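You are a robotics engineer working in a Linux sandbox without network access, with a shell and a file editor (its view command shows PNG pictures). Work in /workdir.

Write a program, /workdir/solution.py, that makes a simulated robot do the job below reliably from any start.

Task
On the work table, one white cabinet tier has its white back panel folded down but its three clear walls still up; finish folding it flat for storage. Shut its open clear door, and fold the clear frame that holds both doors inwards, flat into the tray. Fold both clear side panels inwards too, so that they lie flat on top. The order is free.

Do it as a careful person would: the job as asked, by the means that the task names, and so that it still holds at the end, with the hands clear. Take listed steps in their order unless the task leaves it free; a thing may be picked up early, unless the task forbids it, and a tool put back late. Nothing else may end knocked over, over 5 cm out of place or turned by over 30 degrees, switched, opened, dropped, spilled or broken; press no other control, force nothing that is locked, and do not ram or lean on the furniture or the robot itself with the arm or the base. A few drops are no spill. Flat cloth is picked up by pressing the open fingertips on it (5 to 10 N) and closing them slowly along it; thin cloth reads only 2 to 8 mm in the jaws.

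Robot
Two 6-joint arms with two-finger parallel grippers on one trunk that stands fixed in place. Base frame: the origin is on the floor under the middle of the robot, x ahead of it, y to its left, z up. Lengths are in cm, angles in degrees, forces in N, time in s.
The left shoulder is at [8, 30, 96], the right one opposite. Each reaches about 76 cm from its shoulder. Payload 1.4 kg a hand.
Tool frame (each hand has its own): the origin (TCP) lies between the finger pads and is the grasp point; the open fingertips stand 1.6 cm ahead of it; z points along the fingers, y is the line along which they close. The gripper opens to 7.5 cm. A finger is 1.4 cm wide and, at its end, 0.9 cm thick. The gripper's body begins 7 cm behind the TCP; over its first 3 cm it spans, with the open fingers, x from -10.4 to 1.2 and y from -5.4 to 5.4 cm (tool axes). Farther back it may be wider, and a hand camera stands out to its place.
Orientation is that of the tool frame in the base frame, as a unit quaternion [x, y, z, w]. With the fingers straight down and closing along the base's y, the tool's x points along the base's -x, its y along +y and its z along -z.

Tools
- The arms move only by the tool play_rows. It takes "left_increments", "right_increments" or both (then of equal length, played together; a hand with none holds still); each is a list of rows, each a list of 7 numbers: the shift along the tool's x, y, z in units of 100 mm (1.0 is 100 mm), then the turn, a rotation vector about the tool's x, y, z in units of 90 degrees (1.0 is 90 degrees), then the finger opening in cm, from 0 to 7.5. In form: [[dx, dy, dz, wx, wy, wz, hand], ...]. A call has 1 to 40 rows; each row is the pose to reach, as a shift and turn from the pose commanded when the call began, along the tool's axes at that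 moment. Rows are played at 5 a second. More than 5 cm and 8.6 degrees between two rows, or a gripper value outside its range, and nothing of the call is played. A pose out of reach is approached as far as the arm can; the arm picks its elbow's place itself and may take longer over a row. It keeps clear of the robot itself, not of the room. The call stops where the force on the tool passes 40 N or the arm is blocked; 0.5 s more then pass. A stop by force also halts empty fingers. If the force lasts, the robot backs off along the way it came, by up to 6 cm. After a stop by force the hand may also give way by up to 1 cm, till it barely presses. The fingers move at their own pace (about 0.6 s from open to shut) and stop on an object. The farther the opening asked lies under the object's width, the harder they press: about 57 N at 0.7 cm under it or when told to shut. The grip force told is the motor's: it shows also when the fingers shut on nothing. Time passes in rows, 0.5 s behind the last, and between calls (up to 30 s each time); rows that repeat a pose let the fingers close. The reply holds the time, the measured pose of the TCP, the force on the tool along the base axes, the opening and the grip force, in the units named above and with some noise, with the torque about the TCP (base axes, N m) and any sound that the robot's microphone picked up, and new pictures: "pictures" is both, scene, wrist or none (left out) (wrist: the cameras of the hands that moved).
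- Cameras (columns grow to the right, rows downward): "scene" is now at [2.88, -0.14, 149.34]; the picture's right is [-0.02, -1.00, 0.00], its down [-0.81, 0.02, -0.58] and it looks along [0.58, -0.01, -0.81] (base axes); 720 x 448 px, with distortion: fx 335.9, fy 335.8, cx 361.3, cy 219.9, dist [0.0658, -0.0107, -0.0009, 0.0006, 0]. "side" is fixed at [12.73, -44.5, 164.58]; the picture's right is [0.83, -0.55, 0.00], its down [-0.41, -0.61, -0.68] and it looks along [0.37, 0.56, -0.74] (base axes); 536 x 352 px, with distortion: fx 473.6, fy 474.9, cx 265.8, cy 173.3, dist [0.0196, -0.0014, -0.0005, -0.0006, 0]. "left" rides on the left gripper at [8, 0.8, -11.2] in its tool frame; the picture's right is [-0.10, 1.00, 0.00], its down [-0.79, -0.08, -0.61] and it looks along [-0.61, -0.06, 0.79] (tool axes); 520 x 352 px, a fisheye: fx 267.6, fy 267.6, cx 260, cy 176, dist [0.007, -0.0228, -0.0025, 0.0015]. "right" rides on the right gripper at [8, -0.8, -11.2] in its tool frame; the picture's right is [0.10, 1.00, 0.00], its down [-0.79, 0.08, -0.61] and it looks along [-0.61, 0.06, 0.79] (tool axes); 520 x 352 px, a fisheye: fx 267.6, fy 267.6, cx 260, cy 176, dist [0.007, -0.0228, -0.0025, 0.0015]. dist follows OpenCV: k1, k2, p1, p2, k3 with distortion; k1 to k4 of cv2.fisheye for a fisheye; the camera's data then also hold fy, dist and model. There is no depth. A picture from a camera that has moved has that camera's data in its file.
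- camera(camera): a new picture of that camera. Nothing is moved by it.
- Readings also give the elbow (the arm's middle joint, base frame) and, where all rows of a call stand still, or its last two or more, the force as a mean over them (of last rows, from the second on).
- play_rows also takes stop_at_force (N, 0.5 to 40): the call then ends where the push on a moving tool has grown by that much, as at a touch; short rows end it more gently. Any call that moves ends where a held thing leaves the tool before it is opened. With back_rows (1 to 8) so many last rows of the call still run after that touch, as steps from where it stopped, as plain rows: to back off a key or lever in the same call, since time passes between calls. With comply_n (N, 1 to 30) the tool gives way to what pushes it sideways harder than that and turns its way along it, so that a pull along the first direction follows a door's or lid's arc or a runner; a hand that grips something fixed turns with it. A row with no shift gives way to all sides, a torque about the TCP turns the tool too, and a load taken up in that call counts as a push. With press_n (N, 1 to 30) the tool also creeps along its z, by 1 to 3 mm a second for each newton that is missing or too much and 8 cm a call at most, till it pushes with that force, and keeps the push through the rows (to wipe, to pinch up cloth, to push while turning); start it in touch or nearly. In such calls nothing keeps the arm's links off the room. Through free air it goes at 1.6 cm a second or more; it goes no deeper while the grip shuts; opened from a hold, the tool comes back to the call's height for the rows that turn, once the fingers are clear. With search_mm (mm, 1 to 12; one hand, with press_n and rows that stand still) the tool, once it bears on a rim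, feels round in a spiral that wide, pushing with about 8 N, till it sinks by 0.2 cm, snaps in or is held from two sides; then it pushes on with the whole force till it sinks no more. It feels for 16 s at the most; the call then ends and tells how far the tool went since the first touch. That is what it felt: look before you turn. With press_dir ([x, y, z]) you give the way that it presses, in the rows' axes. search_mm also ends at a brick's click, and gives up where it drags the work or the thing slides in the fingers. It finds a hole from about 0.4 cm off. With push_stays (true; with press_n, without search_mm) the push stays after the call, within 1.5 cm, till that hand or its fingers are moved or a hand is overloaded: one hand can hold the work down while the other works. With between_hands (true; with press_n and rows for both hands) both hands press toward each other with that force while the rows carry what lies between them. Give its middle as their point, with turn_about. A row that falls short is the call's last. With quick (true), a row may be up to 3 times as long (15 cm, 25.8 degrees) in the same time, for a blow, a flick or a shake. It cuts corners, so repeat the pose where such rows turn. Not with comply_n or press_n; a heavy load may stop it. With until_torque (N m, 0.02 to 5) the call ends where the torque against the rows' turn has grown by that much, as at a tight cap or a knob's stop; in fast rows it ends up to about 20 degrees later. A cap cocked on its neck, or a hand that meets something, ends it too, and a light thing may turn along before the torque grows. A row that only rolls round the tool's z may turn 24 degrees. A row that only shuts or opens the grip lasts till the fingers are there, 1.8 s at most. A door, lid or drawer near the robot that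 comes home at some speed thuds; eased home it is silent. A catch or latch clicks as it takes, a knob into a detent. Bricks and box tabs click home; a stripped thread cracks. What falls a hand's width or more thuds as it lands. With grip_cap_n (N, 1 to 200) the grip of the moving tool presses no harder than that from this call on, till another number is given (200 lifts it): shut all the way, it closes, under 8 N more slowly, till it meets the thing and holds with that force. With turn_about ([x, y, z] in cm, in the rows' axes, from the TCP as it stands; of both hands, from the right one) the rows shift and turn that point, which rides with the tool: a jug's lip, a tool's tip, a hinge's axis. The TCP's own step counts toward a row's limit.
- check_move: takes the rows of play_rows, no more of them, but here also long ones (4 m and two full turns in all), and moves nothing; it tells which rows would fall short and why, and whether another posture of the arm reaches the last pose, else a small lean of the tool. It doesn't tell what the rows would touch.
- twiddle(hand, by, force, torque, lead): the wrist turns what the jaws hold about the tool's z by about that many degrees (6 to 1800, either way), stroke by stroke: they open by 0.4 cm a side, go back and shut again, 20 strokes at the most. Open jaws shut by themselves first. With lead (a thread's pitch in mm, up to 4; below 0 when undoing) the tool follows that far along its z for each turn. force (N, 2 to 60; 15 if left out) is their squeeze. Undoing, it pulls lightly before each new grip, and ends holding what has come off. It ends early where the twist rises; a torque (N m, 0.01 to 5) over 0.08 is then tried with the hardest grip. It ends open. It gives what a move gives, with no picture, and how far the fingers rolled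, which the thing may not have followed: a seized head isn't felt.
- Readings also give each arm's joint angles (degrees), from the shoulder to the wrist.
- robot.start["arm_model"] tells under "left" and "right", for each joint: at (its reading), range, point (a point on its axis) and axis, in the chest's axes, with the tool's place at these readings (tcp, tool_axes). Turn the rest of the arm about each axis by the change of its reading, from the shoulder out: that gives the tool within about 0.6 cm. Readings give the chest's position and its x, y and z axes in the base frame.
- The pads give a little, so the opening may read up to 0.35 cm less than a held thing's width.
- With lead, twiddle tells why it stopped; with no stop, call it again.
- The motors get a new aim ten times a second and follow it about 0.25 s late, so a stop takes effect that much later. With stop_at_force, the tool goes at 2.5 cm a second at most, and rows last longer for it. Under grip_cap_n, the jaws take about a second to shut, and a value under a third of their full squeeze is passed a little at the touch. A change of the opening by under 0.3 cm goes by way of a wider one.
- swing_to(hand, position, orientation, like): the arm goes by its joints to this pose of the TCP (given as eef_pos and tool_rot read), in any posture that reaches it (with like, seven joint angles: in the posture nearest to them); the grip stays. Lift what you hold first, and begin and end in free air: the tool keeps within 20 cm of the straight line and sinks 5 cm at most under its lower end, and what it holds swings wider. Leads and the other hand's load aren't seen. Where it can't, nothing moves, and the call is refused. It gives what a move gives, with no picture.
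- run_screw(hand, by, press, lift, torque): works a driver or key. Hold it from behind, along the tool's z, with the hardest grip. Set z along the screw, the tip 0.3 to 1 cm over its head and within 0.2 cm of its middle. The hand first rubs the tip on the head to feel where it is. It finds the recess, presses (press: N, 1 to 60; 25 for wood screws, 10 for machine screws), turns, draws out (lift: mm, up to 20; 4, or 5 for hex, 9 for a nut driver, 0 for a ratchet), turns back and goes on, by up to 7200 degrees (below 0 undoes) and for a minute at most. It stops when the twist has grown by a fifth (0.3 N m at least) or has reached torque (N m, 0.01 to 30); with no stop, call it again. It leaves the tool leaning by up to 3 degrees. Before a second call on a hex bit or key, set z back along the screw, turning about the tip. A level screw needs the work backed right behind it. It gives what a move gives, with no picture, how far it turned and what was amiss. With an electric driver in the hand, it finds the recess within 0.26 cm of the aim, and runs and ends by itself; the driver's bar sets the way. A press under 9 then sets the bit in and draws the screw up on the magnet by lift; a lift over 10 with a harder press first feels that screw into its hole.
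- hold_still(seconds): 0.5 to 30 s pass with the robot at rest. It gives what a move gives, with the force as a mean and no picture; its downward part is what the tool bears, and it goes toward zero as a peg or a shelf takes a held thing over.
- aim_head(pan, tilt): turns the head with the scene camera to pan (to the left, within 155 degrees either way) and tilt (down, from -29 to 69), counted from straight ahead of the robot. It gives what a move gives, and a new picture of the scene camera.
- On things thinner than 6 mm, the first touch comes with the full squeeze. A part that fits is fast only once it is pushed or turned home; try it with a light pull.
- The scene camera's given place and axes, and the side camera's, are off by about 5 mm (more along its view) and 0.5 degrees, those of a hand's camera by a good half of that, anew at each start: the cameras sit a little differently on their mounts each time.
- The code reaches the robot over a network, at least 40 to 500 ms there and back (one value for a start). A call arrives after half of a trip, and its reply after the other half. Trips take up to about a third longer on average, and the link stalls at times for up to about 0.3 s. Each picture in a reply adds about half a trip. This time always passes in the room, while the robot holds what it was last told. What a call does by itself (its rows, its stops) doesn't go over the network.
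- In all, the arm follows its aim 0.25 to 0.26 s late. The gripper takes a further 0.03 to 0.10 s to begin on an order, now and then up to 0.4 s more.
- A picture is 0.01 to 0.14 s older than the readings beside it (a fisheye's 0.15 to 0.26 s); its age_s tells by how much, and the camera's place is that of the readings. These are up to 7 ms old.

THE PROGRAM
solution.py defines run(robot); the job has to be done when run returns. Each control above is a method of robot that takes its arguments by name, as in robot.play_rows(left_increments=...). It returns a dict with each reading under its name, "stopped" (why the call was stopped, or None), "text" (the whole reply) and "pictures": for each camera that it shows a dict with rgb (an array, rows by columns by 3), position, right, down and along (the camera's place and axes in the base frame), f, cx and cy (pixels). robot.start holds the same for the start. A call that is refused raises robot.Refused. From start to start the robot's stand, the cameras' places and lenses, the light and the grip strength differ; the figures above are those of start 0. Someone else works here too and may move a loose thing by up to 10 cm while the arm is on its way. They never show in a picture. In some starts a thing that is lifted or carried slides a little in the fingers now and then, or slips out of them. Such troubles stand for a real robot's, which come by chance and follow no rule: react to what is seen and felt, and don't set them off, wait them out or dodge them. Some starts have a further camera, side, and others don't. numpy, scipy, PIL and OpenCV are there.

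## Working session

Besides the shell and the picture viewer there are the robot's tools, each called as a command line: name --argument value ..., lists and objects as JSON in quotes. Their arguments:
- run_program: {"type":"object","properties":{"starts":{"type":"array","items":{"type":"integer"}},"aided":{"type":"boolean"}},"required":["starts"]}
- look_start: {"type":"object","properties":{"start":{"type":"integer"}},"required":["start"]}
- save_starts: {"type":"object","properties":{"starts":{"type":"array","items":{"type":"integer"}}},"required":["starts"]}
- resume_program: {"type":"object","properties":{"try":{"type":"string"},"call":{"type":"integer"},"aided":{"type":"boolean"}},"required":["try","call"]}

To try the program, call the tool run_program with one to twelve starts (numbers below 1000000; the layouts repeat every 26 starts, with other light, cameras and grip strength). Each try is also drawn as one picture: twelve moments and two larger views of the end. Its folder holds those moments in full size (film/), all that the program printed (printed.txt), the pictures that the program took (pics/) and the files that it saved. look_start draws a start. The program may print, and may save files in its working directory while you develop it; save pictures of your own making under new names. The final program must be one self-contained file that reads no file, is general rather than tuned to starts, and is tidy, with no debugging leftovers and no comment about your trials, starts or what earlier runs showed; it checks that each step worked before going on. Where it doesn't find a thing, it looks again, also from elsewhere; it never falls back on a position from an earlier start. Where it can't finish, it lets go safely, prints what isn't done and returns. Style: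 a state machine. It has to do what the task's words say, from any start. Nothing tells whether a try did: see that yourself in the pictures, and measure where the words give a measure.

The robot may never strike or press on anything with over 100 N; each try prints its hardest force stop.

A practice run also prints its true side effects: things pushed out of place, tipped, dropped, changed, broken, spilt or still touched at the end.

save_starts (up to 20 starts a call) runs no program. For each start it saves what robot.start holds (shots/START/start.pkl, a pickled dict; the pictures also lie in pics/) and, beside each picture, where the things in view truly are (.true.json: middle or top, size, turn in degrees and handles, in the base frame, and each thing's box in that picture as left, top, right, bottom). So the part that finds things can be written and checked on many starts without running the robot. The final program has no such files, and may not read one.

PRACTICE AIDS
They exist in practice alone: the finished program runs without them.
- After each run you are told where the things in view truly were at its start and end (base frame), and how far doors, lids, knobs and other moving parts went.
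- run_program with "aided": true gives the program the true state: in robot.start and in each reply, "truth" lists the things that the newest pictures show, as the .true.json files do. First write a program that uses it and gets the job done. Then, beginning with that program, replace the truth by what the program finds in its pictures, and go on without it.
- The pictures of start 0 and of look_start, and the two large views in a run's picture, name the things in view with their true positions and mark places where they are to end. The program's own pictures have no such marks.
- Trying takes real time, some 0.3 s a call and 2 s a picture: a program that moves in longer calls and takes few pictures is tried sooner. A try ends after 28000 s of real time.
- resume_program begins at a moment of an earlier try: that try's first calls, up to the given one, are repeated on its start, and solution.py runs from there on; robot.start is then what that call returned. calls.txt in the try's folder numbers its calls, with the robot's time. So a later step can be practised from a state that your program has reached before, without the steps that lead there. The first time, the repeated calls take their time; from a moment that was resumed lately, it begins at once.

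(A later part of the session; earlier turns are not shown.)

```bash
cd /workdir; cat > summ.py <<'E'
import json,glob,pickle,sys,os
for s in range(40):
    th={}
    for f in glob.glob(f'shots/{s}/pics/*.true.json'):
        for t in json.load(open(f))['things']: th[t['name']]=t
    d=pickle.load(open(f'shots/{s}/start.pkl','rb'))
    print(s, list(d['pictures']), d['head pan, tilt'], d['chest position'], d['left_eef_pos'], d['right_eef_pos'])
    for n in sorted(th):
        t=th[n]
        if 'bead' in n: continue
        print('   ',n[10:].ljust(18),t['centre'],'piv',t.get('pivot'),'ax',t.get('axis'),'now',t.get('now'),t.get('handles'))
    print('    ',[ (n[10:],th[n]['centre'],th[n]['now']) for n in sorted(th) if 'bead' in n])
E
python3 summ.py | head -200; python3 -c "import numpy, scipy, cv2, PIL; print(numpy.__version__, scipy.__version__, cv2.__version__)"; python3 -c "import matplotlib; print(matplotlib.__version__)"; python3 -c "import torch"; python3 -c "import sklearn"; which gcc g++ cc
```

```text
0 ['scene', 'right', 'left', 'side'] [-1.1, 54.4] [-0.0, 0.0, 95.99] [39.86, 30.28, 88.63] [39.74, -30.31, 88.52]
    door frame         [50.4, 0.0, 84.6] piv [50.4, 0.0, 76.8] ax [0.0, -1.0, 0.0] now 90.0 [[50.4, 0.0, 96.3]]
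    left door          [42.4, 14.6, 87.1] piv [50.4, 21.3, 79.0] ax [0.0, 0.0, -1.0] now 50.0 [[35.2, 8.8, 87.1]]
    left side panel    [70.5, 23.5, 87.2] piv [70.5, 23.5, 77.9] ax [-1.0, 0.0, 0.0] now 90.0 [[70.5, 23.5, 95.2]]
    right door         [50.4, -10.9, 87.1] piv [50.4, -21.3, 79.0] ax [0.0, 0.0, 1.0] now 0.0 [[50.2, -1.6, 87.1]]
    right side panel   [70.5, -23.5, 87.2] piv [70.5, -23.5, 77.9] ax [1.0, 0.0, 0.0] now 90.0 [[70.5, -23.5, 95.2]]
     [('back snap bead', [70.7, 0.0, 76.6], 0.0), ('front snap bead', [50.6, 0.0, 96.7], 0.0), ('left snap bead', [70.5, 23.3, 96.7], 0.0)]
1 ['scene', 'right', 'left', 'side'] [-15.6, 52.9] [-0.01, -0.0, 96.01] [39.71, 29.97, 88.54] [30.66, -29.92, 88.46]
                       [65.5, -5.0, 76.9] piv None ax None now None None
    door frame         [45.4, -5.0, 84.6] piv [45.4, -5.0, 76.8] ax [0.0, -1.0, 0.0] now 90.0 [[45.4, -5.0, 96.3]]
    left door          [37.4, 9.6, 87.1] piv [45.4, 16.3, 79.0] ax [0.0, 0.0, -1.0] now 50.0 [[30.2, 3.8, 87.1]]
    left side panel    [65.5, 18.5, 87.2] piv [65.5, 18.5, 77.9] ax [-1.0, 0.0, 0.0] now 90.0 [[65.5, 18.5, 95.2]]
    right door         [45.4, -15.9, 87.1] piv [45.4, -26.3, 79.0] ax [0.0, 0.0, 1.0] now 0.0 [[45.2, -6.6, 87.1]]
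    right side panel   [65.5, -28.5, 87.2] piv [65.5, -28.5, 77.9] ax [1.0, 0.0, 0.0] now 90.0 [[65.5, -28.5, 95.2]]
    right door         [81.2, 41.1, 76.8] piv [73.1, 30.7, 76.8] ax [1.0, 0.0, 0.0] now -0.0 [[81.2, 50.4, 77.0]]
     [('back snap bead', [65.7, -5.0, 76.6], 0.0), ('front snap bead', [45.6, -5.0, 96.7], 0.0), ('left snap bead', [65.5, 18.3, 96.7], 0.0)]
2 ['scene', 'right', 'left', 'side'] [-11.3, 60.9] [-0.01, -0.0, 96.0] [30.62, 30.22, 88.45] [30.67, -29.76, 88.43]
    door frame         [45.4, 0.0, 84.6] piv [45.4, 0.0, 76.8] ax [0.0, -1.0, 0.0] now 90.0 [[45.4, 0.0, 96.3]]
    left door          [37.4, 14.6, 87.1] piv [45.4, 21.3, 79.0] ax [0.0, 0.0, -1.0] now 50.0 [[30.2, 8.8, 87.1]]
    left side panel    [65.5, 23.5, 87.2] piv [65.5, 23.5, 77.9] ax [-1.0, 0.0, 0.0] now 90.0 [[65.5, 23.5, 95.2]]
    right door         [45.4, -10.9, 87.1] piv [45.4, -21.3, 79.0] ax [0.0, 0.0, 1.0] now 0.0 [[45.2, -1.6, 87.1]]
    right side panel   [65.5, -23.5, 87.2] piv [65.5, -23.5, 77.9] ax [1.0, 0.0, 0.0] now 90.0 [[65.5, -23.5, 95.2]]
     [('front snap bead', [45.6, 0.0, 96.7], 0.0), ('left snap bead', [65.5, 23.3, 96.7], 0.0), ('right snap bead', [65.5, -23.3, 96.7], 0.0)]
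3 ['scene', 'right', 'left', 'side'] [5.1, 47.5] [0.02, -0.0, 96.02] [39.78, 30.26, 88.62] [39.79, -30.18, 88.59]
    door frame         [50.4, 0.0, 84.6] piv [50.4, 0.0, 76.8] ax [0.0, -1.0, 0.0] now 90.0 [[50.4, 0.0, 96.3]]
    left door          [42.4, 14.6, 87.1] piv [50.4, 21.3, 79.0] ax [0.0, 0.0, -1.0] now 50.0 [[35.2, 8.8, 87.1]]
    left side panel    [70.5, 23.5, 87.2] piv [70.5, 23.5, 77.9] ax [-1.0, 0.0, 0.0] now 90.0 [[70.5, 23.5, 95.2]]
    right door         [50.4, -10.9, 87.1] piv [50.4, -21.3, 79.0] ax [0.0, 0.0, 1.0] now 0.0 [[50.2, -1.6, 87.1]]
    right side panel   [70.5, -23.5, 87.2] piv [70.5, -23.5, 77.9] ax [1.0, 0.0, 0.0] now 90.0 [[70.5, -23.5, 95.2]]
     [('back snap bead', [70.7, 0.0, 76.6], 0.0), ('front snap bead', [50.6, 0.0, 96.7], 0.0), ('left snap bead', [70.5, 23.3, 96.7], 0.0)]
4 ['scene', 'right', 'left', 'side'] [-8.2, 60.6] [0.0, 0.01, 96.01] [39.66, 29.73, 88.46] [30.56, -29.92, 88.43]
                       [65.5, -5.0, 76.9] piv None ax None now None None
    door frame         [45.4, -5.0, 84.6] piv [45.4, -5.0, 76.8] ax [0.0, -1.0, 0.0] now 90.0 [[45.4, -5.0, 96.3]]
    left door          [37.4, 9.6, 87.1] piv [45.4, 16.3, 79.0] ax [0.0, 0.0, -1.0] now 50.0 [[30.2, 3.8, 87.1]]
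    left side panel    [65.5, 18.5, 87.2] piv [65.5, 18.5, 77.9] ax [-1.0, 0.0, 0.0] now 90.0 [[65.5, 18.5, 95.2]]
    right door         [45.4, -15.9, 87.1] piv [45.4, -26.3, 79.0] ax [0.0, 0.0, 1.0] now 0.0 [[45.2, -6.6, 87.1]]
    right side panel   [65.5, -28.5, 87.2] piv [65.5, -28.5, 77.9] ax [1.0, 0.0, 0.0] now 90.0 [[65.5, -28.5, 95.2]]
    right door         [81.2, 41.1, 76.8] piv [73.1, 30.7, 76.8] ax [1.0, 0.0, 0.0] now -0.0 [[81.2, 50.4, 77.0]]
     [('back snap bead', [65.7, -5.0, 76.6], 0.0), ('front snap bead', [45.6, -5.0, 96.7], 0.0), ('left snap bead', [65.5, 18.3, 96.7], 0.0), ('right snap bead', [65.5, -28.3, 96.7], 0.0)]
5 ['scene', 'right', 'left', 'side'] [15.3, 62.4] [-0.0, 0.0, 96.01] [30.57, 30.24, 88.45] [30.66, -29.98, 88.43]
    door frame         [45.4, 0.0, 84.6] piv [45.4, 0.0, 76.8] ax [0.0, -1.0, 0.0] now 90.0 [[45.4, 0.0, 96.3]]
    left door          [37.4, 14.6, 87.1] piv [45.4, 21.3, 79.0] ax [0.0, 0.0, -1.0] now 50.0 [[30.2, 8.8, 87.1]]
    left side panel    [65.5, 23.5, 87.2] piv [65.5, 23.5, 77.9] ax [-1.0, 0.0, 0.0] now 90.0 [[65.5, 23.5, 95.2]]
    right door         [45.4, -10.9, 87.1] piv [45.4, -21.3, 79.0] ax [0.0, 0.0, 1.0] now 0.0 [[45.2, -1.6, 87.1]]
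    right side panel   [65.5, -23.5, 87.2] piv [65.5, -23.5, 77.9] ax [1.0, 0.0, 0.0] now 90.0 [[65.5, -23.5, 95.2]]
     [('front snap bead', [45.6, 0.0, 96.7], 0.0), ('left snap bead', [65.5, 23.3, 96.7], 0.0), ('right snap bead', [65.5, -23.3, 96.7], 0.0)]
6 ['scene', 'right', 'left', 'side'] [11.6, 46.1] [-0.01, -0.02, 95.99] [39.72, 29.87, 88.63] [39.83, -29.96, 88.52]
                       [70.5, 0.0, 76.9] piv None ax None now None None
    door frame         [50.4, 0.0, 84.6] piv [50.4, 0.0, 76.8] ax [0.0, -1.0, 0.0] now 90.0 [[50.4, 0.0, 96.3]]
    left door          [42.4, 14.6, 87.1] piv [50.4, 21.3, 79.0] ax [0.0, 0.0, -1.0] now 50.0 [[35.2, 8.8, 87.1]]
    left side panel    [70.5, 23.5, 87.2] piv [70.5, 23.5, 77.9] ax [-1.0, 0.0, 0.0] now 90.0 [[70.5, 23.5, 95.2]]
    right door         [50.4, -10.9, 87.1] piv [50.4, -21.3, 79.0] ax [0.0, 0.0, 1.0] now 0.0 [[50.2, -1.6, 87.1]]
    right side panel   [70.5, -23.5, 87.2] piv [70.5, -23.5, 77.9] ax [1.0, 0.0, 0.0] now 90.0 [[70.5, -23.5, 95.2]]
     [('back snap bead', [70.7, 0.0, 76.6], 0.0), ('front snap bead', [50.6, 0.0, 96.7], 0.0), ('right snap bead', [70.5, -23.3, 96.7], 0.0)]
7 ['scene', 'right', 'left', 'side'] [3.1, 47.5] [0.01, 0.0, 96.01] [39.68, 29.78, 88.46] [30.3, -29.84, 88.44]
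    door frame         [45.4, -5.0, 84.6] piv [45.4, -5.0, 76.8] ax [0.0, -1.0, 0.0] now 90.0 [[45.4, -5.0, 96.3]]
    left door          [37.4, 9.6, 87.1] piv [45.4, 16.3, 79.0] ax [0.0, 0.0, -1.0] now 50.0 [[30.2, 3.8, 87.1]]
    left side panel    [65.5, 18.5, 87.2] piv [65.5, 18.5, 77.9] ax [-1.0, 0.0, 0.0] now 90.0 [[65.5, 18.5, 95.2]]
    right door         [45.4, -15.9, 87.1] piv [45.4, -26.3, 79.0] ax [0.0, 0.0, 1.0] now 0.0 [[45.2, -6.6, 87.1]]
    right side panel   [65.5, -28.5, 87.2] piv [65.5, -28.5, 77.9] ax [1.0, 0.0, 0.0] now 90.0 [[65.5, -28.5, 95.2]]
    right door         [81.2, 41.1, 76.8] piv [73.1, 30.7, 76.8] ax [1.0, 0.0, 0.0] now -0.0 [[81.2, 50.4, 77.0]]
     [('back snap bead', [65.7, -5.0, 76.6], 0.0), ('front snap bead', [45.6, -5.0, 96.7], 0.0), ('left snap bead', [65.5, 18.3, 96.7], 0.0)]
8 ['scene', 'right', 'left', 'side'] [-3.2, 57.1] [-0.02, -0.01, 96.0] [30.53, 30.01, 88.42] [30.59, -30.04, 88.39]
    door frame         [45.4, 0.0, 84.6] piv [45.4, 0.0, 76.8] ax [0.0, -1.0, 0.0] now 90.0 [[45.4, 0.0, 96.3]]
    left door          [37.4, 14.6, 87.1] piv [45.4, 21.3, 79.0] ax [0.0, 0.0, -1.0] now 50.0 [[30.2, 8.8, 87.1]]
    left side panel    [65.5, 23.5, 87.2] piv [65.5, 23.5, 77.9] ax [-1.0, 0.0, 0.0] now 90.0 [[65.5, 23.5, 95.2]]
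    right door         [45.4, -10.9, 87.1] piv [45.4, -21.3, 79.0] ax [0.0, 0.0, 1.0] now 0.0 [[45.2, -1.6, 87.1]]
    right side panel   [65.5, -23.5, 87.2] piv [65.5, -23.5, 77.9] ax [1.0, 0.0, 0.0] now 90.0 [[65.5, -23.5, 95.2]]
     [('front snap bead', [45.6, 0.0, 96.7], 0.0), ('left snap bead', [65.5, 23.3, 96.7], 0.0), ('right snap bead', [65.5, -23.3, 96.7], 0.0)]
9 ['scene', 'right', 'left', 'side'] [-3.2, 54.1] [-0.03, -0.0, 95.99] [39.41, 30.06, 89.08] [39.73, -29.98, 88.47]
                       [70.5, 0.0, 76.9] piv None ax None now None None
    door frame         [50.4, 0.0, 84.6] piv [50.4, 0.0, 76.8] ax [0.0, -1.0, 0.0] now 90.0 [[50.4, 0.0, 96.3]]
    left door          [42.4, 14.6, 87.1] piv [50.4, 21.3, 79.0] ax [0.0, 0.0, -1.0] now 50.0 [[35.2, 8.8, 87.1]]
    left side panel    [70.5, 23.5, 87.2] piv [70.5, 23.5, 77.9] ax [-1.0, 0.0, 0.0] now 90.0 [[70.5, 23.5, 95.2]]
    right door         [50.4, -10.9, 87.1] piv [50.4, -21.3, 79.0] ax [0.0, 0.0, 1.0] now 0.0 [[50.2, -1.6, 87.1]]
    right side panel   [70.5, -23.5, 87.2] piv [70.5, -23.5, 77.9] ax [1.0, 0.0, 0.0] now 90.0 [[70.5, -23.5, 95.2]]
     [('back snap bead', [70.7, 0.0, 76.6], 0.0), ('front snap bead', [50.6, 0.0, 96.7], 0.0), ('left snap bead', [70.5, 23.3, 96.7], 0.0), ('right snap bead', [70.5, -23.3, 96.7], 0.0)]
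10 ['scene', 'right', 'left', 'side'] [8.7, 50.6] [-0.01, -0.0, 95.98] [39.91, 29.97, 88.51] [30.65, -29.99, 88.43]
    door frame         [45.4, -5.0, 84.6] piv [45.4, -5.0, 76.8] ax [0.0, -1.0, 0.0] now 90.0 [[45.4, -5.0, 96.3]]
    left door          [37.4, 9.6, 87.1] piv [45.4, 16.3, 79.0] ax [0.0, 0.0, -1.0] now 50.0 [[30.2, 3.8, 87.1]]
    left side panel    [65.5, 18.5, 87.2] piv [65.5, 18.5, 77.9] ax [-1.0, 0.0, 0.0] now 90.0 [[65.5, 18.5, 95.2]]
    right door         [45.4, -15.9, 87.1] piv [45.4, -26.3, 79.0] ax [0.0, 0.0, 1.0] now 0.0 [[45.2, -6.6, 87.1]]
    right side panel   [65.5, -28.5, 87.2] piv [65.5, -28.5, 77.9] ax [1.0, 0.0, 0.0] now 90.0 [[65.5, -28.5, 95.2]]
    right door         [81.2, 41.1, 76.8] piv [73.1, 30.7, 76.8] ax [1.0, 0.0, 0.0] now -0.0 [[81.2, 50.4, 77.0]]
     [('back snap bead', [65.7, -5.0, 76.6], 0.0), ('front snap bead', [45.6, -5.0, 96.7], 0.0), ('left snap bead', [65.5, 18.3, 96.7], 0.0), ('right snap bead', [65.5, -28.3, 96.7], 0.0)]
11 ['scene', 'right', 'left', 'side'] [-7.7, 54.5] [-0.0, 0.0, 96.0] [30.5, 30.19, 88.45] [30.64, -29.84, 88.46]
    door frame         [45.4, 0.0, 84.6] piv [45.4, 0.0, 76.8] ax [0.0, -1.0, 0.0] now 90.0 [[45.4, 0.0, 96.3]]
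    left door          [37.4, 14.6, 87.1] piv [45.4, 21.3, 79.0] ax [0.0, 0.0, -1.0] now 50.0 [[30.2, 8.8, 87.1]]
    left side panel    [65.5, 23.5, 87.2] piv [65.5, 23.5, 77.9] ax [-1.0, 0.0, 0.0] now 90.0 [[65.5, 23.5, 95.2]]
    right door         [45.4, -10.9, 87.1] piv [45.4, -21.3, 79.0] ax [0.0, 0.0, 1.0] now 0.0 [[45.2, -1.6, 87.1]]
    right side panel   [65.5, -23.5, 87.2] piv [65.5, -23.5, 77.9] ax [1.0, 0.0, 0.0] now 90.0 [[65.5, -23.5, 95.2]]
     [('front snap bead', [45.6, 0.0, 96.7], 0.0), ('left snap bead', [65.5, 23.3, 96.7], 0.0), ('right snap bead', [65.5, -23.3, 96.7], 0.0)]
12 ['scene', 'right', 'left', 'side'] [-14.0, 59.3] [0.01, 0.0, 95.99] [39.72, 29.99, 88.59] [30.69, -29.99, 88.4]
                       [65.5, -5.0, 76.9] piv None ax None now None None
    door frame         [45.4, -5.0, 84.6] piv [45.4, -5.0, 76.8] ax [0.0, -1.0, 0.0] now 90.0 [[45.4, -5.0, 96.3]]
    left door          [37.4, 9.6, 87.1] piv [45.4, 16.3, 79.0] ax [0.0, 0.0, -1.0] now 50.0 [[30.2, 3.8, 87.1]]
    left side panel    [65.5, 18.5, 87.2] piv [65.5, 18.5, 77.9] ax [-1.0, 0.0, 0.0] now 90.0 [[65.5, 18.5, 95.2]]
    right door         [45.4, -15.9, 87.1] piv [45.4, -26.3, 79.0] ax [0.0, 0.0, 1.0] now 0.0 [[45.2, -6.6, 87.1]]
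    right side panel   [65.5, -28.5, 87.2] piv [65.5, -28.5, 77.9] ax [1.0, 0.0, 0.0] now 90.0 [[65.5, -28.5, 95.2]]
    right door         [81.2, 41.1, 76.8] piv [73.1, 30.7, 76.8] ax [1.0, 0.0, 0.0] now -0.0 [[81.2, 50.4, 77.0]]
     [('back snap bead', [65.7, -5.0, 76.6], 0.0), ('front snap bead', [45.6, -5.0, 96.7], 0.0), ('left snap bead', [65.5, 18.3, 96.7], 0.0), ('right snap bead', [65.5, -28.3, 96.7], 0.0)]
13 ['scene', 'right', 'left', 'side'] [-5.4, 60.0] [-0.0, -0.0, 95.99] [30.58, 30.0, 88.51] [30.65, -30.01, 88.42]
    door frame         [45.4, 0.0, 84.6] piv [45.4, 0.0, 76.8] ax [0.0, -1.0, 0.0] now 90.0 [[45.4, 0.0, 96.3]]
    left door          [37.4, 14.6, 87.1] piv [45.4, 21.3, 79.0] ax [0.0, 0.0, -1.0] now 50.0 [[30.2, 8.8, 87.1]]
    left side panel    [65.5, 23.5, 87.2] piv [65.5, 23.5, 77.9] ax [-1.0, 0.0, 0.0] now 90.0 [[65.5, 23.5, 95.2]]
    right door         [45.4, -10.9, 87.1] piv [45.4, -21.3, 79.0] ax [0.0, 0.0, 1.0] now 0.0 [[45.2, -1.6, 87.1]]
    right side panel   [65.5, -23.5, 87.2] piv [65.5, -23.5, 77.9] ax [1.0, 0.0, 0.0] now 90.0 [[65.5, -23.5, 95.2]]
     [('front snap bead', [45.6, 0.0, 96.7], 0.0), ('left snap bead', [65.5, 23.3, 96.7], 0.0), ('right snap bead', [65.5, -23.3, 96.7], 0.0)]
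14 ['scene', 'right', 'left', 'side'] [-6.5, 56.5] [-0.0, 0.01, 96.0] [39.91, 29.98, 88.62] [30.7, -29.81, 88.48]
                       [65.5, -5.0, 76.9] piv None ax None now None None
    door frame         [45.4, -5.0, 84.6] piv [45.4, -5.0, 76.8] ax [0.0, -1.0, 0.0] now 90.0 [[45.4, -5.0, 96.3]]
    left door          [37.4, 9.6, 87.1] piv [45.4, 16.3, 79.0] ax [0.0, 0.0, -1.0] now 50.0 [[30.2, 3.8, 87.1]]
    left side panel    [65.5, 18.5, 87.2] piv [65.5, 18.5, 77.9] ax [-1.0, 0.0, 0.0] now 90.0 [[65.5, 18.5, 95.2]]
    right door         [45.4, -15.9, 87.1] piv [45.4, -26.3, 79.0] ax [0.0, 0.0, 1.0] now 0.0 [[45.2, -6.6, 87.1]]
    right side panel   [65.5, -28.5, 87.2] piv [65.5, -28.5, 77.9] ax [1.0, 0.0, 0.0] now 90.0 [[65.5, -28.5, 95.2]]
    right door         [81.2, 41.1, 76.8] piv [73.1, 30.7, 76.8] ax [1.0, 0.0, 0.0] now -0.0 [[81.2, 50.4, 77.0]]
     [('back snap bead', [65.7, -5.0, 76.6], 0.0), ('front snap bead', [45.6, -5.0, 96.7], 0.0), ('left snap bead', [65.5, 18.3, 96.7], 0.0), ('right snap bead', [65.5, -28.3, 96.7], 0.0)]
15 ['scene', 'right', 'left', 'side'] [-5.6, 56.9] [0.01, -0.01, 96.0] [30.81, 30.07, 88.62] [30.72, -29.91, 88.46]
    door frame         [45.4, 0.0, 84.6] piv [45.4, 0.0, 76.8] ax [0.0, -1.0, 0.0] now 90.0 [[45.4, 0.0, 96.3]]
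    left door          [37.4, 14.6, 87.1] piv [45.4, 21.3, 79.0] ax [0.0, 0.0, -1.0] now 50.0 [[30.2, 8.8, 87.1]]
    left side panel    [65.5, 23.5, 87.2] piv [65.5, 23.5, 77.9] ax [-1.0, 0.0, 0.0] now 90.0 [[65.5, 23.5, 95.2]]
    right door         [45.4, -10.9, 87.1] piv [45.4, -21.3, 79.0] ax [0.0, 0.0, 1.0] now 0.0 [[45.2, -1.6, 87.1]]
    right side panel   [65.5, -23.5, 87.2] piv [65.5, -23.5, 77.9] ax [1.0, 0.0, 0.0] now 90.0 [[65.5, -23.5, 95.2]]
     [('front snap bead', [45.6, 0.0, 96.7], 0.0), ('right snap bead', [65.5, -23.3, 96.7], 0.0)]
16 ['scene', 'right', 'left', 'side'] [-14.9, 62.1] [0.01, -0.01, 96.0] [39.74, 30.33, 88.41] [30.3, -30.0, 88.43]
    door frame         [45.4, -5.0, 84.6] piv [45.4, -5.0, 76.8] ax [0.0, -1.0, 0.0] now 90.0 [[45.4, -5.0, 96.3]]
    left door          [37.4, 9.6, 87.1] piv [45.4, 16.3, 79.0] ax [0.0, 0.0, -1.0] now 50.0 [[30.2, 3.8, 87.1]]
    left side panel    [65.5, 18.5, 87.2] piv [65.5, 18.5, 77.9] ax [-1.0, 0.0, 0.0] now 90.0 [[65.5, 18.5, 95.2]]
    right door         [45.4, -15.9, 87.1] piv [45.4, -26.3, 79.0] ax [0.0, 0.0, 1.0] now 0.0 [[45.2, -6.6, 87.1]]
    right side panel   [65.5, -28.5, 87.2] piv [65.5, -28.5, 77.9] ax [1.0, 0.0, 0.0] now 90.0 [[65.5, -28.5, 95.2]]
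    right door         [81.2, 41.1, 76.8] piv [73.1, 30.7, 76.8] ax [1.0, 0.0, 0.0] now -0.0 [[81.2, 50.4, 77.0]]
     [('back snap bead', [65.7, -5.0, 76.6], 0.0), ('front snap bead', [45.6, -5.0, 96.7], 0.0), ('left snap bead', [65.5, 18.3, 96.7], 0.0)]
17 ['scene', 'right', 'left', 'side'] [12.6, 55.6] [-0.01, 0.0, 96.01] [30.22, 30.0, 88.89] [30.51, -30.23, 88.42]
    door frame         [45.4, 0.0, 84.6] piv [45.4, 0.0, 76.8] ax [0.0, -1.0, 0.0] now 90.0 [[45.4, 0.0, 96.3]]
    left door          [37.4, 14.6, 87.1] piv [45.4, 21.3, 79.0] ax [0.0, 0.0, -1.0] now 50.0 [[30.2, 8.8, 87.1]]
    left side panel    [65.5, 23.5, 87.2] piv [65.5, 23.5, 77.9] ax [-1.0, 0.0, 0.0] now 90.0 [[65.5, 23.5, 95.2]]
    right door         [45.4, -10.9, 87.1] piv [45.4, -21.3, 79.0] ax [0.0, 0.0, 1.0] now 0.0 [[45.2, -1.6, 87.1]]
    right side panel   [65.5, -23.5, 87.2] piv [65.5, -23.5, 77.9] ax [1.0, 0.0, 0.0] now 90.0 [[65.5, -23.5, 95.2]]
     [('front snap bead', [45.6, 0.0, 96.7], 0.0), ('left snap bead', [65.5, 23.3, 96.7], 0.0), ('right snap bead', [65.5, -23.3, 96.7], 0.0)]
18 ['scene', 'right', 'left', 'side'] [-3.3, 57.8] [-0.0, 0.0, 96.01] [30.73, 30.23, 88.49] [30.33, -29.96, 88.44]
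    door frame         [45.4, 0.0, 84.6] piv [45.4, 0.0, 76.8] ax [0.0, -1.0, 0.0] now 90.0 [[45.4, 0.0, 96.3]]
    left door          [37.4, 14.6, 87.1] piv [45.4, 21.3, 79.0] ax [0.0, 0.0, -1.0] now 50.0 [[30.2, 8.8, 87.1]]
    left side panel    [65.5, 23.5, 87.2] piv [65.5, 23.5, 77.9] ax [-1.0, 0.0, 0.0] now 90.0 [[65.5, 23.5, 95.2]]
    right door         [45.4, -10.9, 87.1] piv [45.4, -21.3, 79.0] ax [0.0, 0.0, 1.0] now 0.0 [[45.2, -1.6, 87.1]]
    right side panel   [65.5, -23.5, 87.2] piv [65.5, -23.5, 77.9] ax [1.0, 0.0, 0.0] now 90.0 [[65.5, -23.5, 95.2]]
     [('front snap bead', [45.6, 0.0, 96.7], 0.0), ('left snap bead', [65.5, 23.3, 96.7], 0.0), ('right snap bead', [65.5, -23.3, 96.7], 0.0)]
19 ['scene', 'right', 'left', 'side'] [9.3, 58.8] [0.0, -0.01, 95.99] [30.83, 30.19, 88.5] [30.64, -29.82, 88.46]
    door frame         [45.4, 0.0, 84.6] piv [45.4, 0.0, 76.8] ax [0.0, -1.0, 0.0] now 90.0 [[45.4, 0.0, 96.3]]
    left door          [37.4, 14.6, 87.1] piv [45.4, 21.3, 79.0] ax [0.0, 0.0, -1.0] now 50.0 [[30.2, 8.8, 87.1]]
    left side panel    [65.5, 23.5, 87.2] piv [65.5, 23.5, 77.9] ax [-1.0, 0.0, 0.0] now 90.0 [[65.5, 23.5, 95.2]]
    right door         [45.4, -10.9, 87.1] piv [45.4, -21.3, 79.0] ax [0.0, 0.0, 1.0] now 0.0 [[45.2, -1.6, 87.1]]
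    right side panel   [65.5, -23.5, 87.2] piv [65.5, -23.5, 77.9] ax [1.0, 0.0, 0.0] now 90.0 [[65.5, -23.5, 95.2]]
     [('front snap bead', [45.6, 0.0, 96.7], 0.0), ('left snap bead', [65.5, 23.3, 96.7], 0.0), ('right snap bead', [65.5, -23.3, 96.7], 0.0)]
20 ['scene', 'right', 'left', 'side'] [-1.9, 51.1] [0.01, -0.01, 96.01] [30.65, 30.2, 88.44] [30.52, -30.29, 88.42]
    door frame         [45.4, 0.0, 84.6] piv [45.4, 0.0, 76.8] ax [0.0, -1.0, 0.0] now 90.0 [[45.4, 0.0, 96.3]]
    left door          [37.4, 14.6, 87.1] piv [45.4, 21.3, 79.0] ax [0.0, 0.0, -1.0] now 50.0 [[30.2, 8.8, 87.1]]
    left side panel    [65.5, 23.5, 87.2] piv [65.5, 23.5, 77.9] ax [-1.0, 0.0, 0.0] now 90.0 [[65.5, 23.5, 95.2]]
    right door         [45.4, -10.9, 87.1] piv [45.4, -21.3, 79.0] ax [0.0, 0.0, 1.0] now 0.0 [[45.2, -1.6, 87.1]]
    right side panel   [65.5, -23.5, 87.2] piv [65.5, -23.5, 77.9] ax [1.0, 0.0, 0.0] now 90.0 [[65.5, -23.5, 95.2]]
     [('front snap bead', [45.6, 0.0, 96.7], 0.0), ('left snap bead', [65.5, 23.3, 96.7], 0.0), ('right snap bead', [65.5, -23.3, 96.7], 0.0)]
21 ['scene', 'right', 'left', 'side'] [-15.0, 62.3] [0.01, -0.01, 96.01] [30.66, 30.13, 88.46] [30.64, -29.84, 88.45]
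    door frame         [45.4, 0.0, 84.6] piv [45.4, 0.0, 76.8] ax [0.0, -1.0, 0.0] now 90.0 [[45.4, 0.0, 96.3]]
    left door          [37.4, 14.6, 87.1] piv [45.4, 21.3, 79.0] ax [0.0, 0.0, -1.0] now 50.0 [[30.2, 8.8, 87.1]]
    left side panel    [65.5, 23.5, 87.2] piv [65.5, 23.5, 77.9] ax [-1.0, 0.0, 0.0] now 90.0 [[65.5, 23.5, 95.2]]
    right door         [45.4, -10.9, 87.1] piv [45.4, -21.3, 79.0] ax [0.0, 0.0, 1.0] now 0.0 [[45.2, -1.6, 87.1]]
    right side panel   [65.5, -23.5, 87.2] piv [65.5, -23.5, 77.9] ax [1.0, 0.0, 0.0] now 90.0 [[65.5, -23.5, 95.2]]
     [('front snap bead', [45.6, 0.0, 96.7], 0.0), ('left snap bead', [65.5, 23.3, 96.7], 0.0), ('right snap bead', [65.5, -23.3, 96.7], 0.0)]
22 ['scene', 'right', 'left', 'side'] [5.4, 57.3] [-0.0, -0.01, 96.0] [30.49, 30.22, 88.85] [30.69, -30.24, 88.45]
    door frame         [45.4, 0.0, 84.6] piv [45.4, 0.0, 76.8] ax [0.0, -1.0, 0.0] now 90.0 [[45.4, 0.0, 96.3]]
    left door          [37.4, 14.6, 87.1] piv [45.4, 21.3, 79.0] ax [0.0, 0.0, -1.0] now 50.0 [[30.2, 8.8, 87.1]]
    left side panel    [65.5, 23.5, 87.2] piv [65.5, 23.5, 77.9] ax [-1.0, 0.0, 0.0] now 90.0 [[65.5, 23.5, 95.2]]
    right door         [45.4, -10.9, 87.1] piv [45.4, -21.3, 79.0] ax [0.0, 0.0, 1.0] now 0.0 [[45.2, -1.6, 87.1]]
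    right side panel   [65.5, -23.5, 87.2] piv [65.5, -23.5, 77.9] ax [1.0, 0.0, 0.0] now 90.0 [[65.5, -23.5, 95.2]]
     [('front snap bead', [45.6, 0.0, 96.7], 0.0), ('left snap bead', [65.5, 23.3, 96.7], 0.0), ('right snap bead', [65.5, -23.3, 96.7], 0.0)]
23 ['scene', 'right', 'left', 'side'] [6.2, 50.9] [-0.0, 0.01, 96.0] [30.7, 30.09, 88.52] [30.69, -30.03, 88.43]
    door frame         [45.4, 0.0, 84.6] piv [45.4, 0.0, 76.8] ax [0.0, -1.0, 0.0] now 90.0 [[45.4, 0.0, 96.3]]
    left door          [37.4, 14.6, 87.1] piv [45.4, 21.3, 79.0] ax [0.0, 0.0, -1.0] now 50.0 [[30.2, 8.8, 87.1]]
    left side panel    [65.5, 23.5, 87.2] piv [65.5, 23.5, 77.9] ax [-1.0, 0.0, 0.0] now 90.0 [[65.5, 23.5, 95.2]]
    right door         [45.4, -10.9, 87.1] piv [45.4, -21.3, 79.0] ax [0.0, 0.0, 1.0] now 0.0 [[45.2, -1.6, 87.1]]
    right side panel   [65.5, -23.5, 87.2] piv [65.5, -23.5, 77.9] ax [1.0, 0.0, 0.0] now 90.0 [[65.5, -23.5, 95.2]]
     [('front snap bead', [45.6, 0.0, 96.7], 0.0), ('left snap bead', [65.5, 23.3, 96.7], 0.0), ('right snap bead', [65.5, -23.3, 96.7], 0.0)]
24 ['scene', 'right', 'left', 'side'] [11.5, 58.2] [0.01, 0.01, 96.01] [30.59, 29.82, 88.49] [30.73, -29.85, 88.44]
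    door frame         [45.4, 0.0, 84.6] piv [45.4, 0.0, 76.8] ax [0.0, -1.0, 0.0] now 90.0 [[45.4, 0.0, 96.3]]
    left door          [37.4, 14.6, 87.1] piv [45.4, 21.3, 79.0] ax [0.0, 0.0, -1.0] now 50.0 [[30.2, 8.8, 87.1]]
    left side panel    [65.5, 23.5, 87.2] piv [65.5, 23.5, 77.9] ax [-1.0, 0.0, 0.0] now 90.0 [[65.5, 23.5, 95.2]]
    right door         [45.4, -10.9, 87.1] piv [45.4, -21.3, 79.0] ax [0.0, 0.0, 1.0] now 0.0 [[45.2, -1.6, 87.1]]
    right side panel   [65.5, -23.5, 87.2] piv [65.5, -23.5, 77.9] ax [1.0, 0.0, 0.0] now 90.0 [[65.5, -23.5, 95.2]]
     [('front snap bead', [45.6, 0.0, 96.7], 0.0), ('left snap bead', [65.5, 23.3, 96.7], 0.0), ('right snap bead', [65.5, -23.3, 96.7], 0.0)]
25 ['scene', 'right', 'left', 'side'] [-10.3, 56.1] [-0.03, 0.0, 95.99] [30.6, 30.22, 88.48] [30.65, -29.8, 88.47]
    door frame         [45.4, 0.0, 84.6] piv [45.4, 0.0, 76.8] ax [0.0, -1.0, 0.0] now 90.0 [[45.4, 0.0, 96.3]]
    left door          [37.4, 14.6, 87.1] piv [45.4, 21.3, 79.0] ax [0.0, 0.0, -1.0] now 50.0 [[30.2, 8.8, 87.1]]
    left side panel    [65.5, 23.5, 87.2] piv [65.5, 23.5, 77.9] ax [-1.0, 0.0, 0.0] now 90.0 [[65.5, 23.5, 95.2]]
    right door         [45.4, -10.9, 87.1] piv [45.4, -21.3, 79.0] ax [0.0, 0.0, 1.0] now 0.0 [[45.2, -1.6, 87.1]]
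    right side panel   [65.5, -23.5, 87.2] piv [65.5, -23.5, 77.9] ax [1.0, 0.0, 0.0] now 90.0 [[65.5, -23.5, 95.2]]
     [('front snap bead', [45.6, 0.0, 96.7], 0.0), ('left snap bead', [65.5, 23.3, 96.7], 0.0), ('right snap bead', [65.5, -23.3, 96.7], 0.0)]
26 ['scene', 'right', 'left', 'side'] [5.9, 58.7] [-0.0, 0.02, 96.0] [39.83, 30.3, 88.63] [39.73, -30.29, 88.53]
    door frame         [50.4, 0.0, 84.6] piv [50.4, 0.0, 76.8] ax [0.0, -1.0, 0.0] now 90.0 [[50.4, 0.0, 96.3]]
    left door          [42.4, 14.6, 87.1] piv [50.4, 21.3, 79.0] ax [0.0, 0.0, -1.0] now 50.0 [[35.2, 8.8, 87.1]]
    left side panel    [70.5, 23.5, 87.2] piv [70.5, 23.5, 77.9] ax [-1.0, 0.0, 0.0] now 90.0 [[70.5, 23.5, 95.2]]
    right door         [50.4, -10.9, 87.1] piv [50.4, -21.3, 79.0] ax [0.0, 0.0, 1.0] now 0.0 [[50.2, -1.6, 87.1]]
2.3.5 1.16.1 4.12.0Traceback (most recent call last):
  File "/workdir/summ.py", line 12, in <module>
    print('    ',[ (n[10:],th[n]['centre'],th[n]['now']) for n in sorted(th) if 'bead' in n])
    ~~~~~^^^^^^^^^^^^^^^^^^^^^^^^^^^^^^^^^^^^^^^^^^^^^^^^^^^^^^^^^^^^^^^^^^^^^^^^^^^^^^^^^^^^
BrokenPipeError: [Errno 32] Broken pipe
Traceback (most recent call last):
  File "<string>", line 1, in <module>
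    import matplotlib; print(matplotlib.__version__)
    ^^^^^^^^^^^^^^^^^
ModuleNotFoundError: No module named 'matplotlib'
Traceback (most recent call last):
  File "<string>", line 1, in <module>
    import torch
ModuleNotFoundError: No module named 'torch'
Traceback (most recent call last):
  File "<string>", line 1, in <module>
    import sklearn
ModuleNotFoundError: No module named 'sklearn'
which: no gcc in (/usr/local/sbin:/usr/local/bin:/usr/sbin:/usr/bin:/sbin:/bin)
which: no g++ in (/usr/local/sbin:/usr/local/bin:/usr/sbin:/usr/bin:/sbin:/bin)
which: no cc in (/usr/local/sbin:/usr/local/bin:/usr/sbin:/usr/bin:/sbin:/bin)
```

```bash
cd /workdir; mkdir -p v; python3 -c "
from PIL import Image
import numpy as np
for k in range(2):
    ims=[Image.open(f'shots/{s}/pics/000_scene.png').convert('RGB') for s in range(k*6,k*6+6)]
    print([i.size for i in ims])
    W=Image.new('RGB',(720*2,448*3))
    for i,im in enumerate(ims): W.paste(im,((i%2)*720,(i//2)*448))
    W.save(f'v/m{k}.png')
im=Image.open('shots/0/pics/000_scene.png').crop((220,50,500,300)).resize((1400,1250),Image.LANCZOS); im.save('v/z0.png')
"
```

```text
[(720, 448), (720, 448), (720, 448), (720, 448), (720, 448), (720, 448)]
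[(720, 448), (720, 448), (720, 448), (720, 448), (720, 448), (720, 448)]
```

View /workdir/v/m0.png

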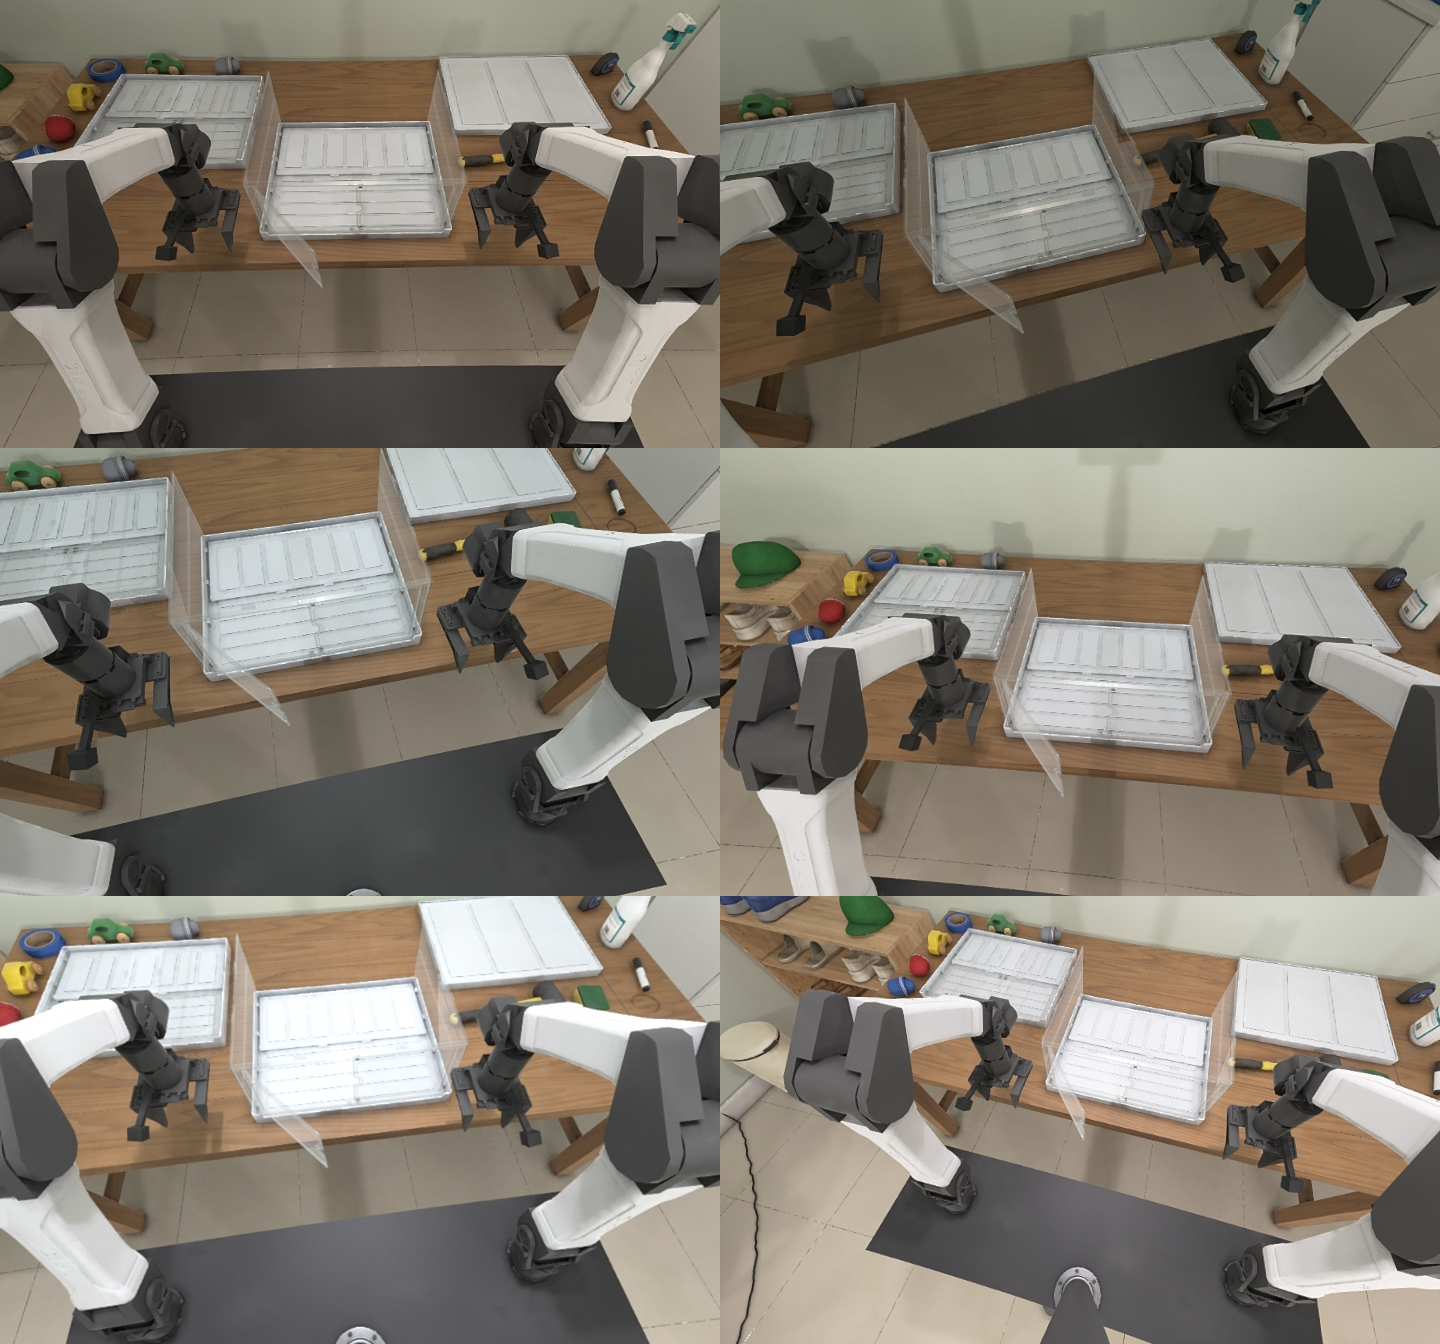

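View /workdir/v/z0.png

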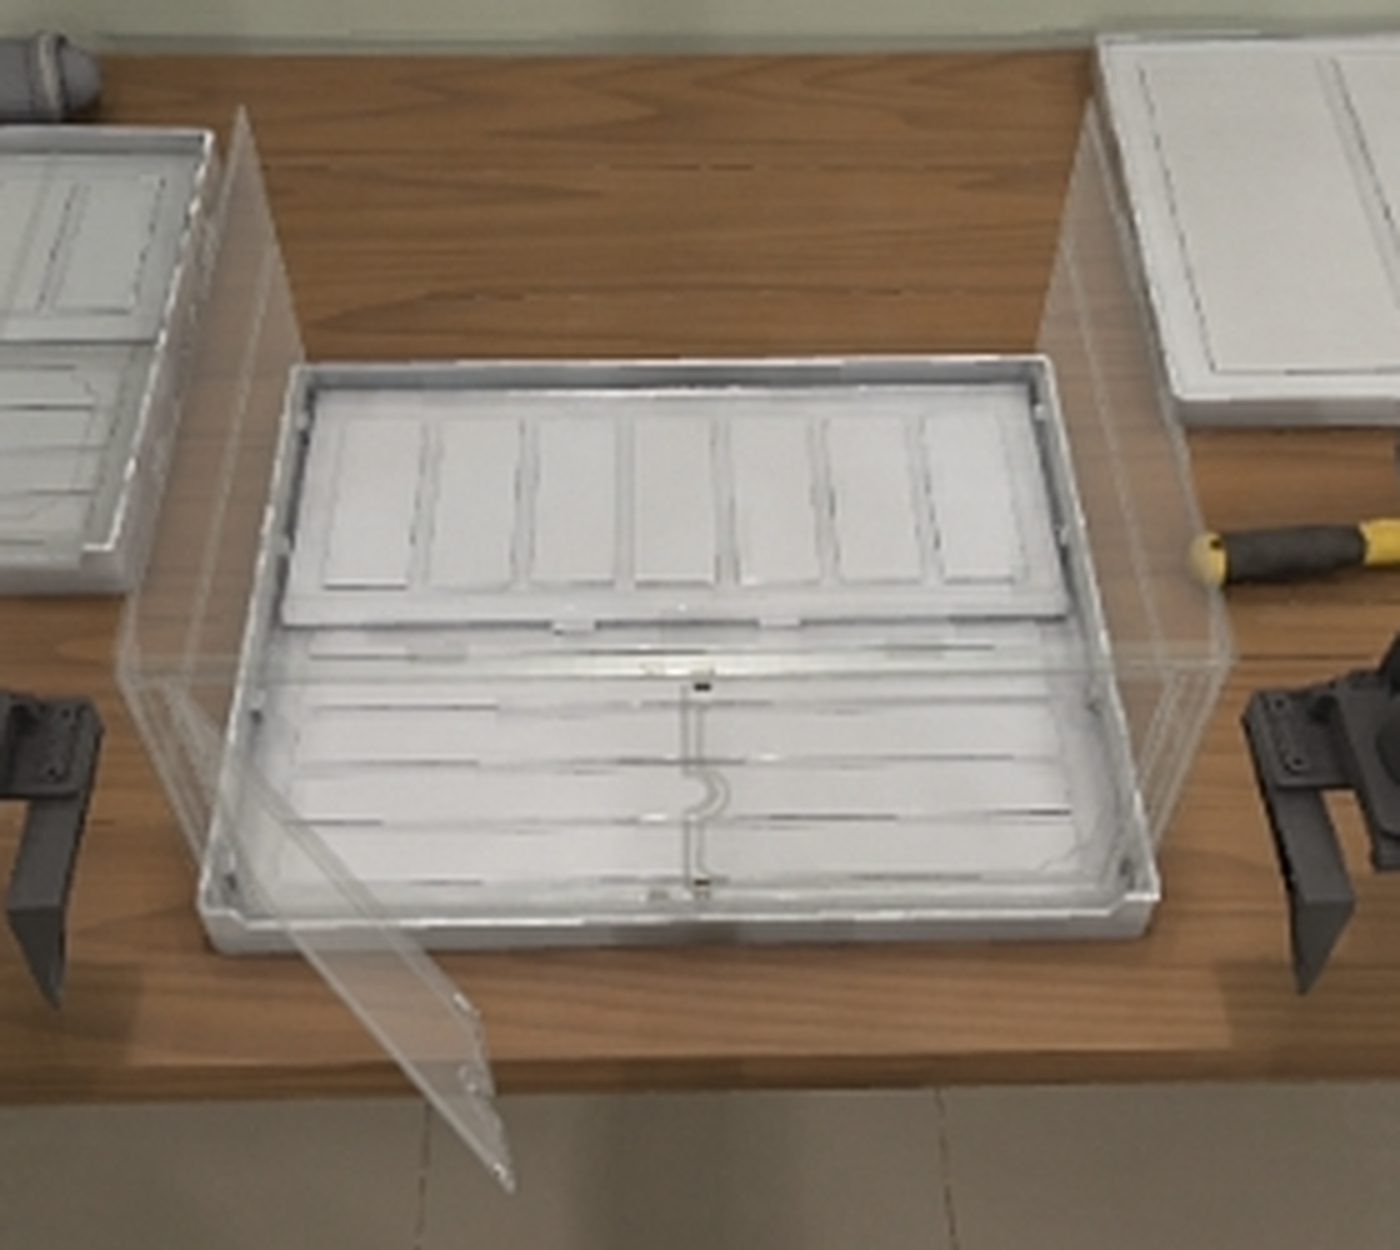

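```bash
cd /workdir; python3 - <<'E'
import json,glob,pickle
names={}
for s in range(40):
    th={}
    for f in glob.glob(f'shots/{s}/pics/*.true.json'):
        for t in json.load(open(f))['things']: th[t['name']]=t; names.setdefault(t['name'],(s,t))
    d=pickle.load(open(f'shots/{s}/start.pkl','rb'))
    print(s, len(d['pictures']), th['base tier door frame']['pivot'], th['base tier left door']['now'], th['base tier right door']['now'], round(d['pictures']['scene']['f']), d['pictures']['scene']['rgb'].shape[:2], end=' | ')
    if s%2: print()
for n,(s,t) in names.items():
    if not n.startswith('base tier ') or 'right snap' in n: print(s,t)
E
```

```text
0 4 [50.4, 0.0, 76.8] 50.0 0.0 336 (448, 720) | 1 4 [45.4, -5.0, 76.8] 50.0 0.0 360 (448, 720) | 
2 4 [45.4, 0.0, 76.8] 50.0 0.0 369 (448, 720) | 3 4 [50.4, 0.0, 76.8] 50.0 0.0 360 (448, 720) | 
4 4 [45.4, -5.0, 76.8] 50.0 0.0 343 (448, 720) | 5 4 [45.4, 0.0, 76.8] 50.0 0.0 269 (448, 720) | 
6 4 [50.4, 0.0, 76.8] 50.0 0.0 309 (448, 720) | 7 4 [45.4, -5.0, 76.8] 50.0 0.0 298 (448, 720) | 
8 4 [45.4, 0.0, 76.8] 50.0 0.0 315 (448, 720) | 9 4 [50.4, 0.0, 76.8] 50.0 0.0 350 (448, 720) | 
10 4 [45.4, -5.0, 76.8] 50.0 0.0 352 (448, 720) | 11 4 [45.4, 0.0, 76.8] 50.0 0.0 358 (448, 720) | 
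12 4 [45.4, -5.0, 76.8] 50.0 0.0 359 (448, 720) | 13 4 [45.4, 0.0, 76.8] 50.0 0.0 371 (448, 720) | 
14 4 [45.4, -5.0, 76.8] 50.0 0.0 349 (448, 720) | 15 4 [45.4, 0.0, 76.8] 50.0 0.0 325 (448, 720) | 
16 4 [45.4, -5.0, 76.8] 50.0 0.0 302 (448, 720) | 17 4 [45.4, 0.0, 76.8] 50.0 0.0 269 (448, 720) | 
18 4 [45.4, 0.0, 76.8] 50.0 0.0 274 (448, 720) | 19 4 [45.4, 0.0, 76.8] 50.0 0.0 366 (448, 720) | 
20 4 [45.4, 0.0, 76.8] 50.0 0.0 358 (448, 720) | 21 4 [45.4, 0.0, 76.8] 50.0 0.0 268 (448, 720) | 
22 4 [45.4, 0.0, 76.8] 50.0 0.0 371 (448, 720) | 23 4 [45.4, 0.0, 76.8] 50.0 0.0 368 (448, 720) | 
24 4 [45.4, 0.0, 76.8] 50.0 0.0 326 (448, 720) | 25 4 [45.4, 0.0, 76.8] 50.0 0.0 369 (448, 720) | 
26 4 [50.4, 0.0, 76.8] 50.0 0.0 306 (448, 720) | 27 4 [45.4, -5.0, 76.8] 50.0 0.0 318 (448, 720) | 
28 4 [45.4, 0.0, 76.8] 50.0 0.0 271 (448, 720) | 29 4 [50.4, 0.0, 76.8] 50.0 0.0 277 (448, 720) | 
30 4 [45.4, -5.0, 76.8] 50.0 0.0 322 (448, 720) | 31 4 [45.4, 0.0, 76.8] 50.0 0.0 285 (448, 720) | 
32 4 [50.4, 0.0, 76.8] 50.0 0.0 352 (448, 720) | 33 4 [45.4, -5.0, 76.8] 50.0 0.0 363 (448, 720) | 
34 4 [45.4, 0.0, 76.8] 50.0 0.0 323 (448, 720) | 35 4 [50.4, 0.0, 76.8] 50.0 0.0 276 (448, 720) | 
36 4 [45.4, -5.0, 76.8] 50.0 0.0 355 (448, 720) | 37 4 [45.4, 0.0, 76.8] 50.0 0.0 375 (448, 720) | 
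38 4 [45.4, -5.0, 76.8] 50.0 0.0 372 (448, 720) | 39 4 [45.4, 0.0, 76.8] 50.0 0.0 272 (448, 720) | 
1 {'name': 'next tier right door', 'centre': [81.2, 41.1, 76.8], 'handles': [[81.2, 50.4, 77.0]], 'moves': 'turns', 'axis': [1.0, 0.0, 0.0], 'pivot': [73.1, 30.7, 76.8], 'now': -0.0, 'shut_open': [0.0, 150.0], 'box': [394, 180, 489, 254]}
1 {'name': 'base tier', 'centre': [65.5, -5.0, 76.9], 'size': [48.6, 42.0, 3.8], 'yaw': -90.0, 'tilt': 0, 'foot_top_z': [75.0, 78.8], 'box': [150, 172, 407, 354]}
2 {'name': 'base tier right snap bead', 'centre': [65.5, -23.3, 96.7], 'moves': 'slides', 'axis': [0.0, 0.0, -1.0], 'now': 0.0, 'shut_open': [0.0, 0.4]}
```

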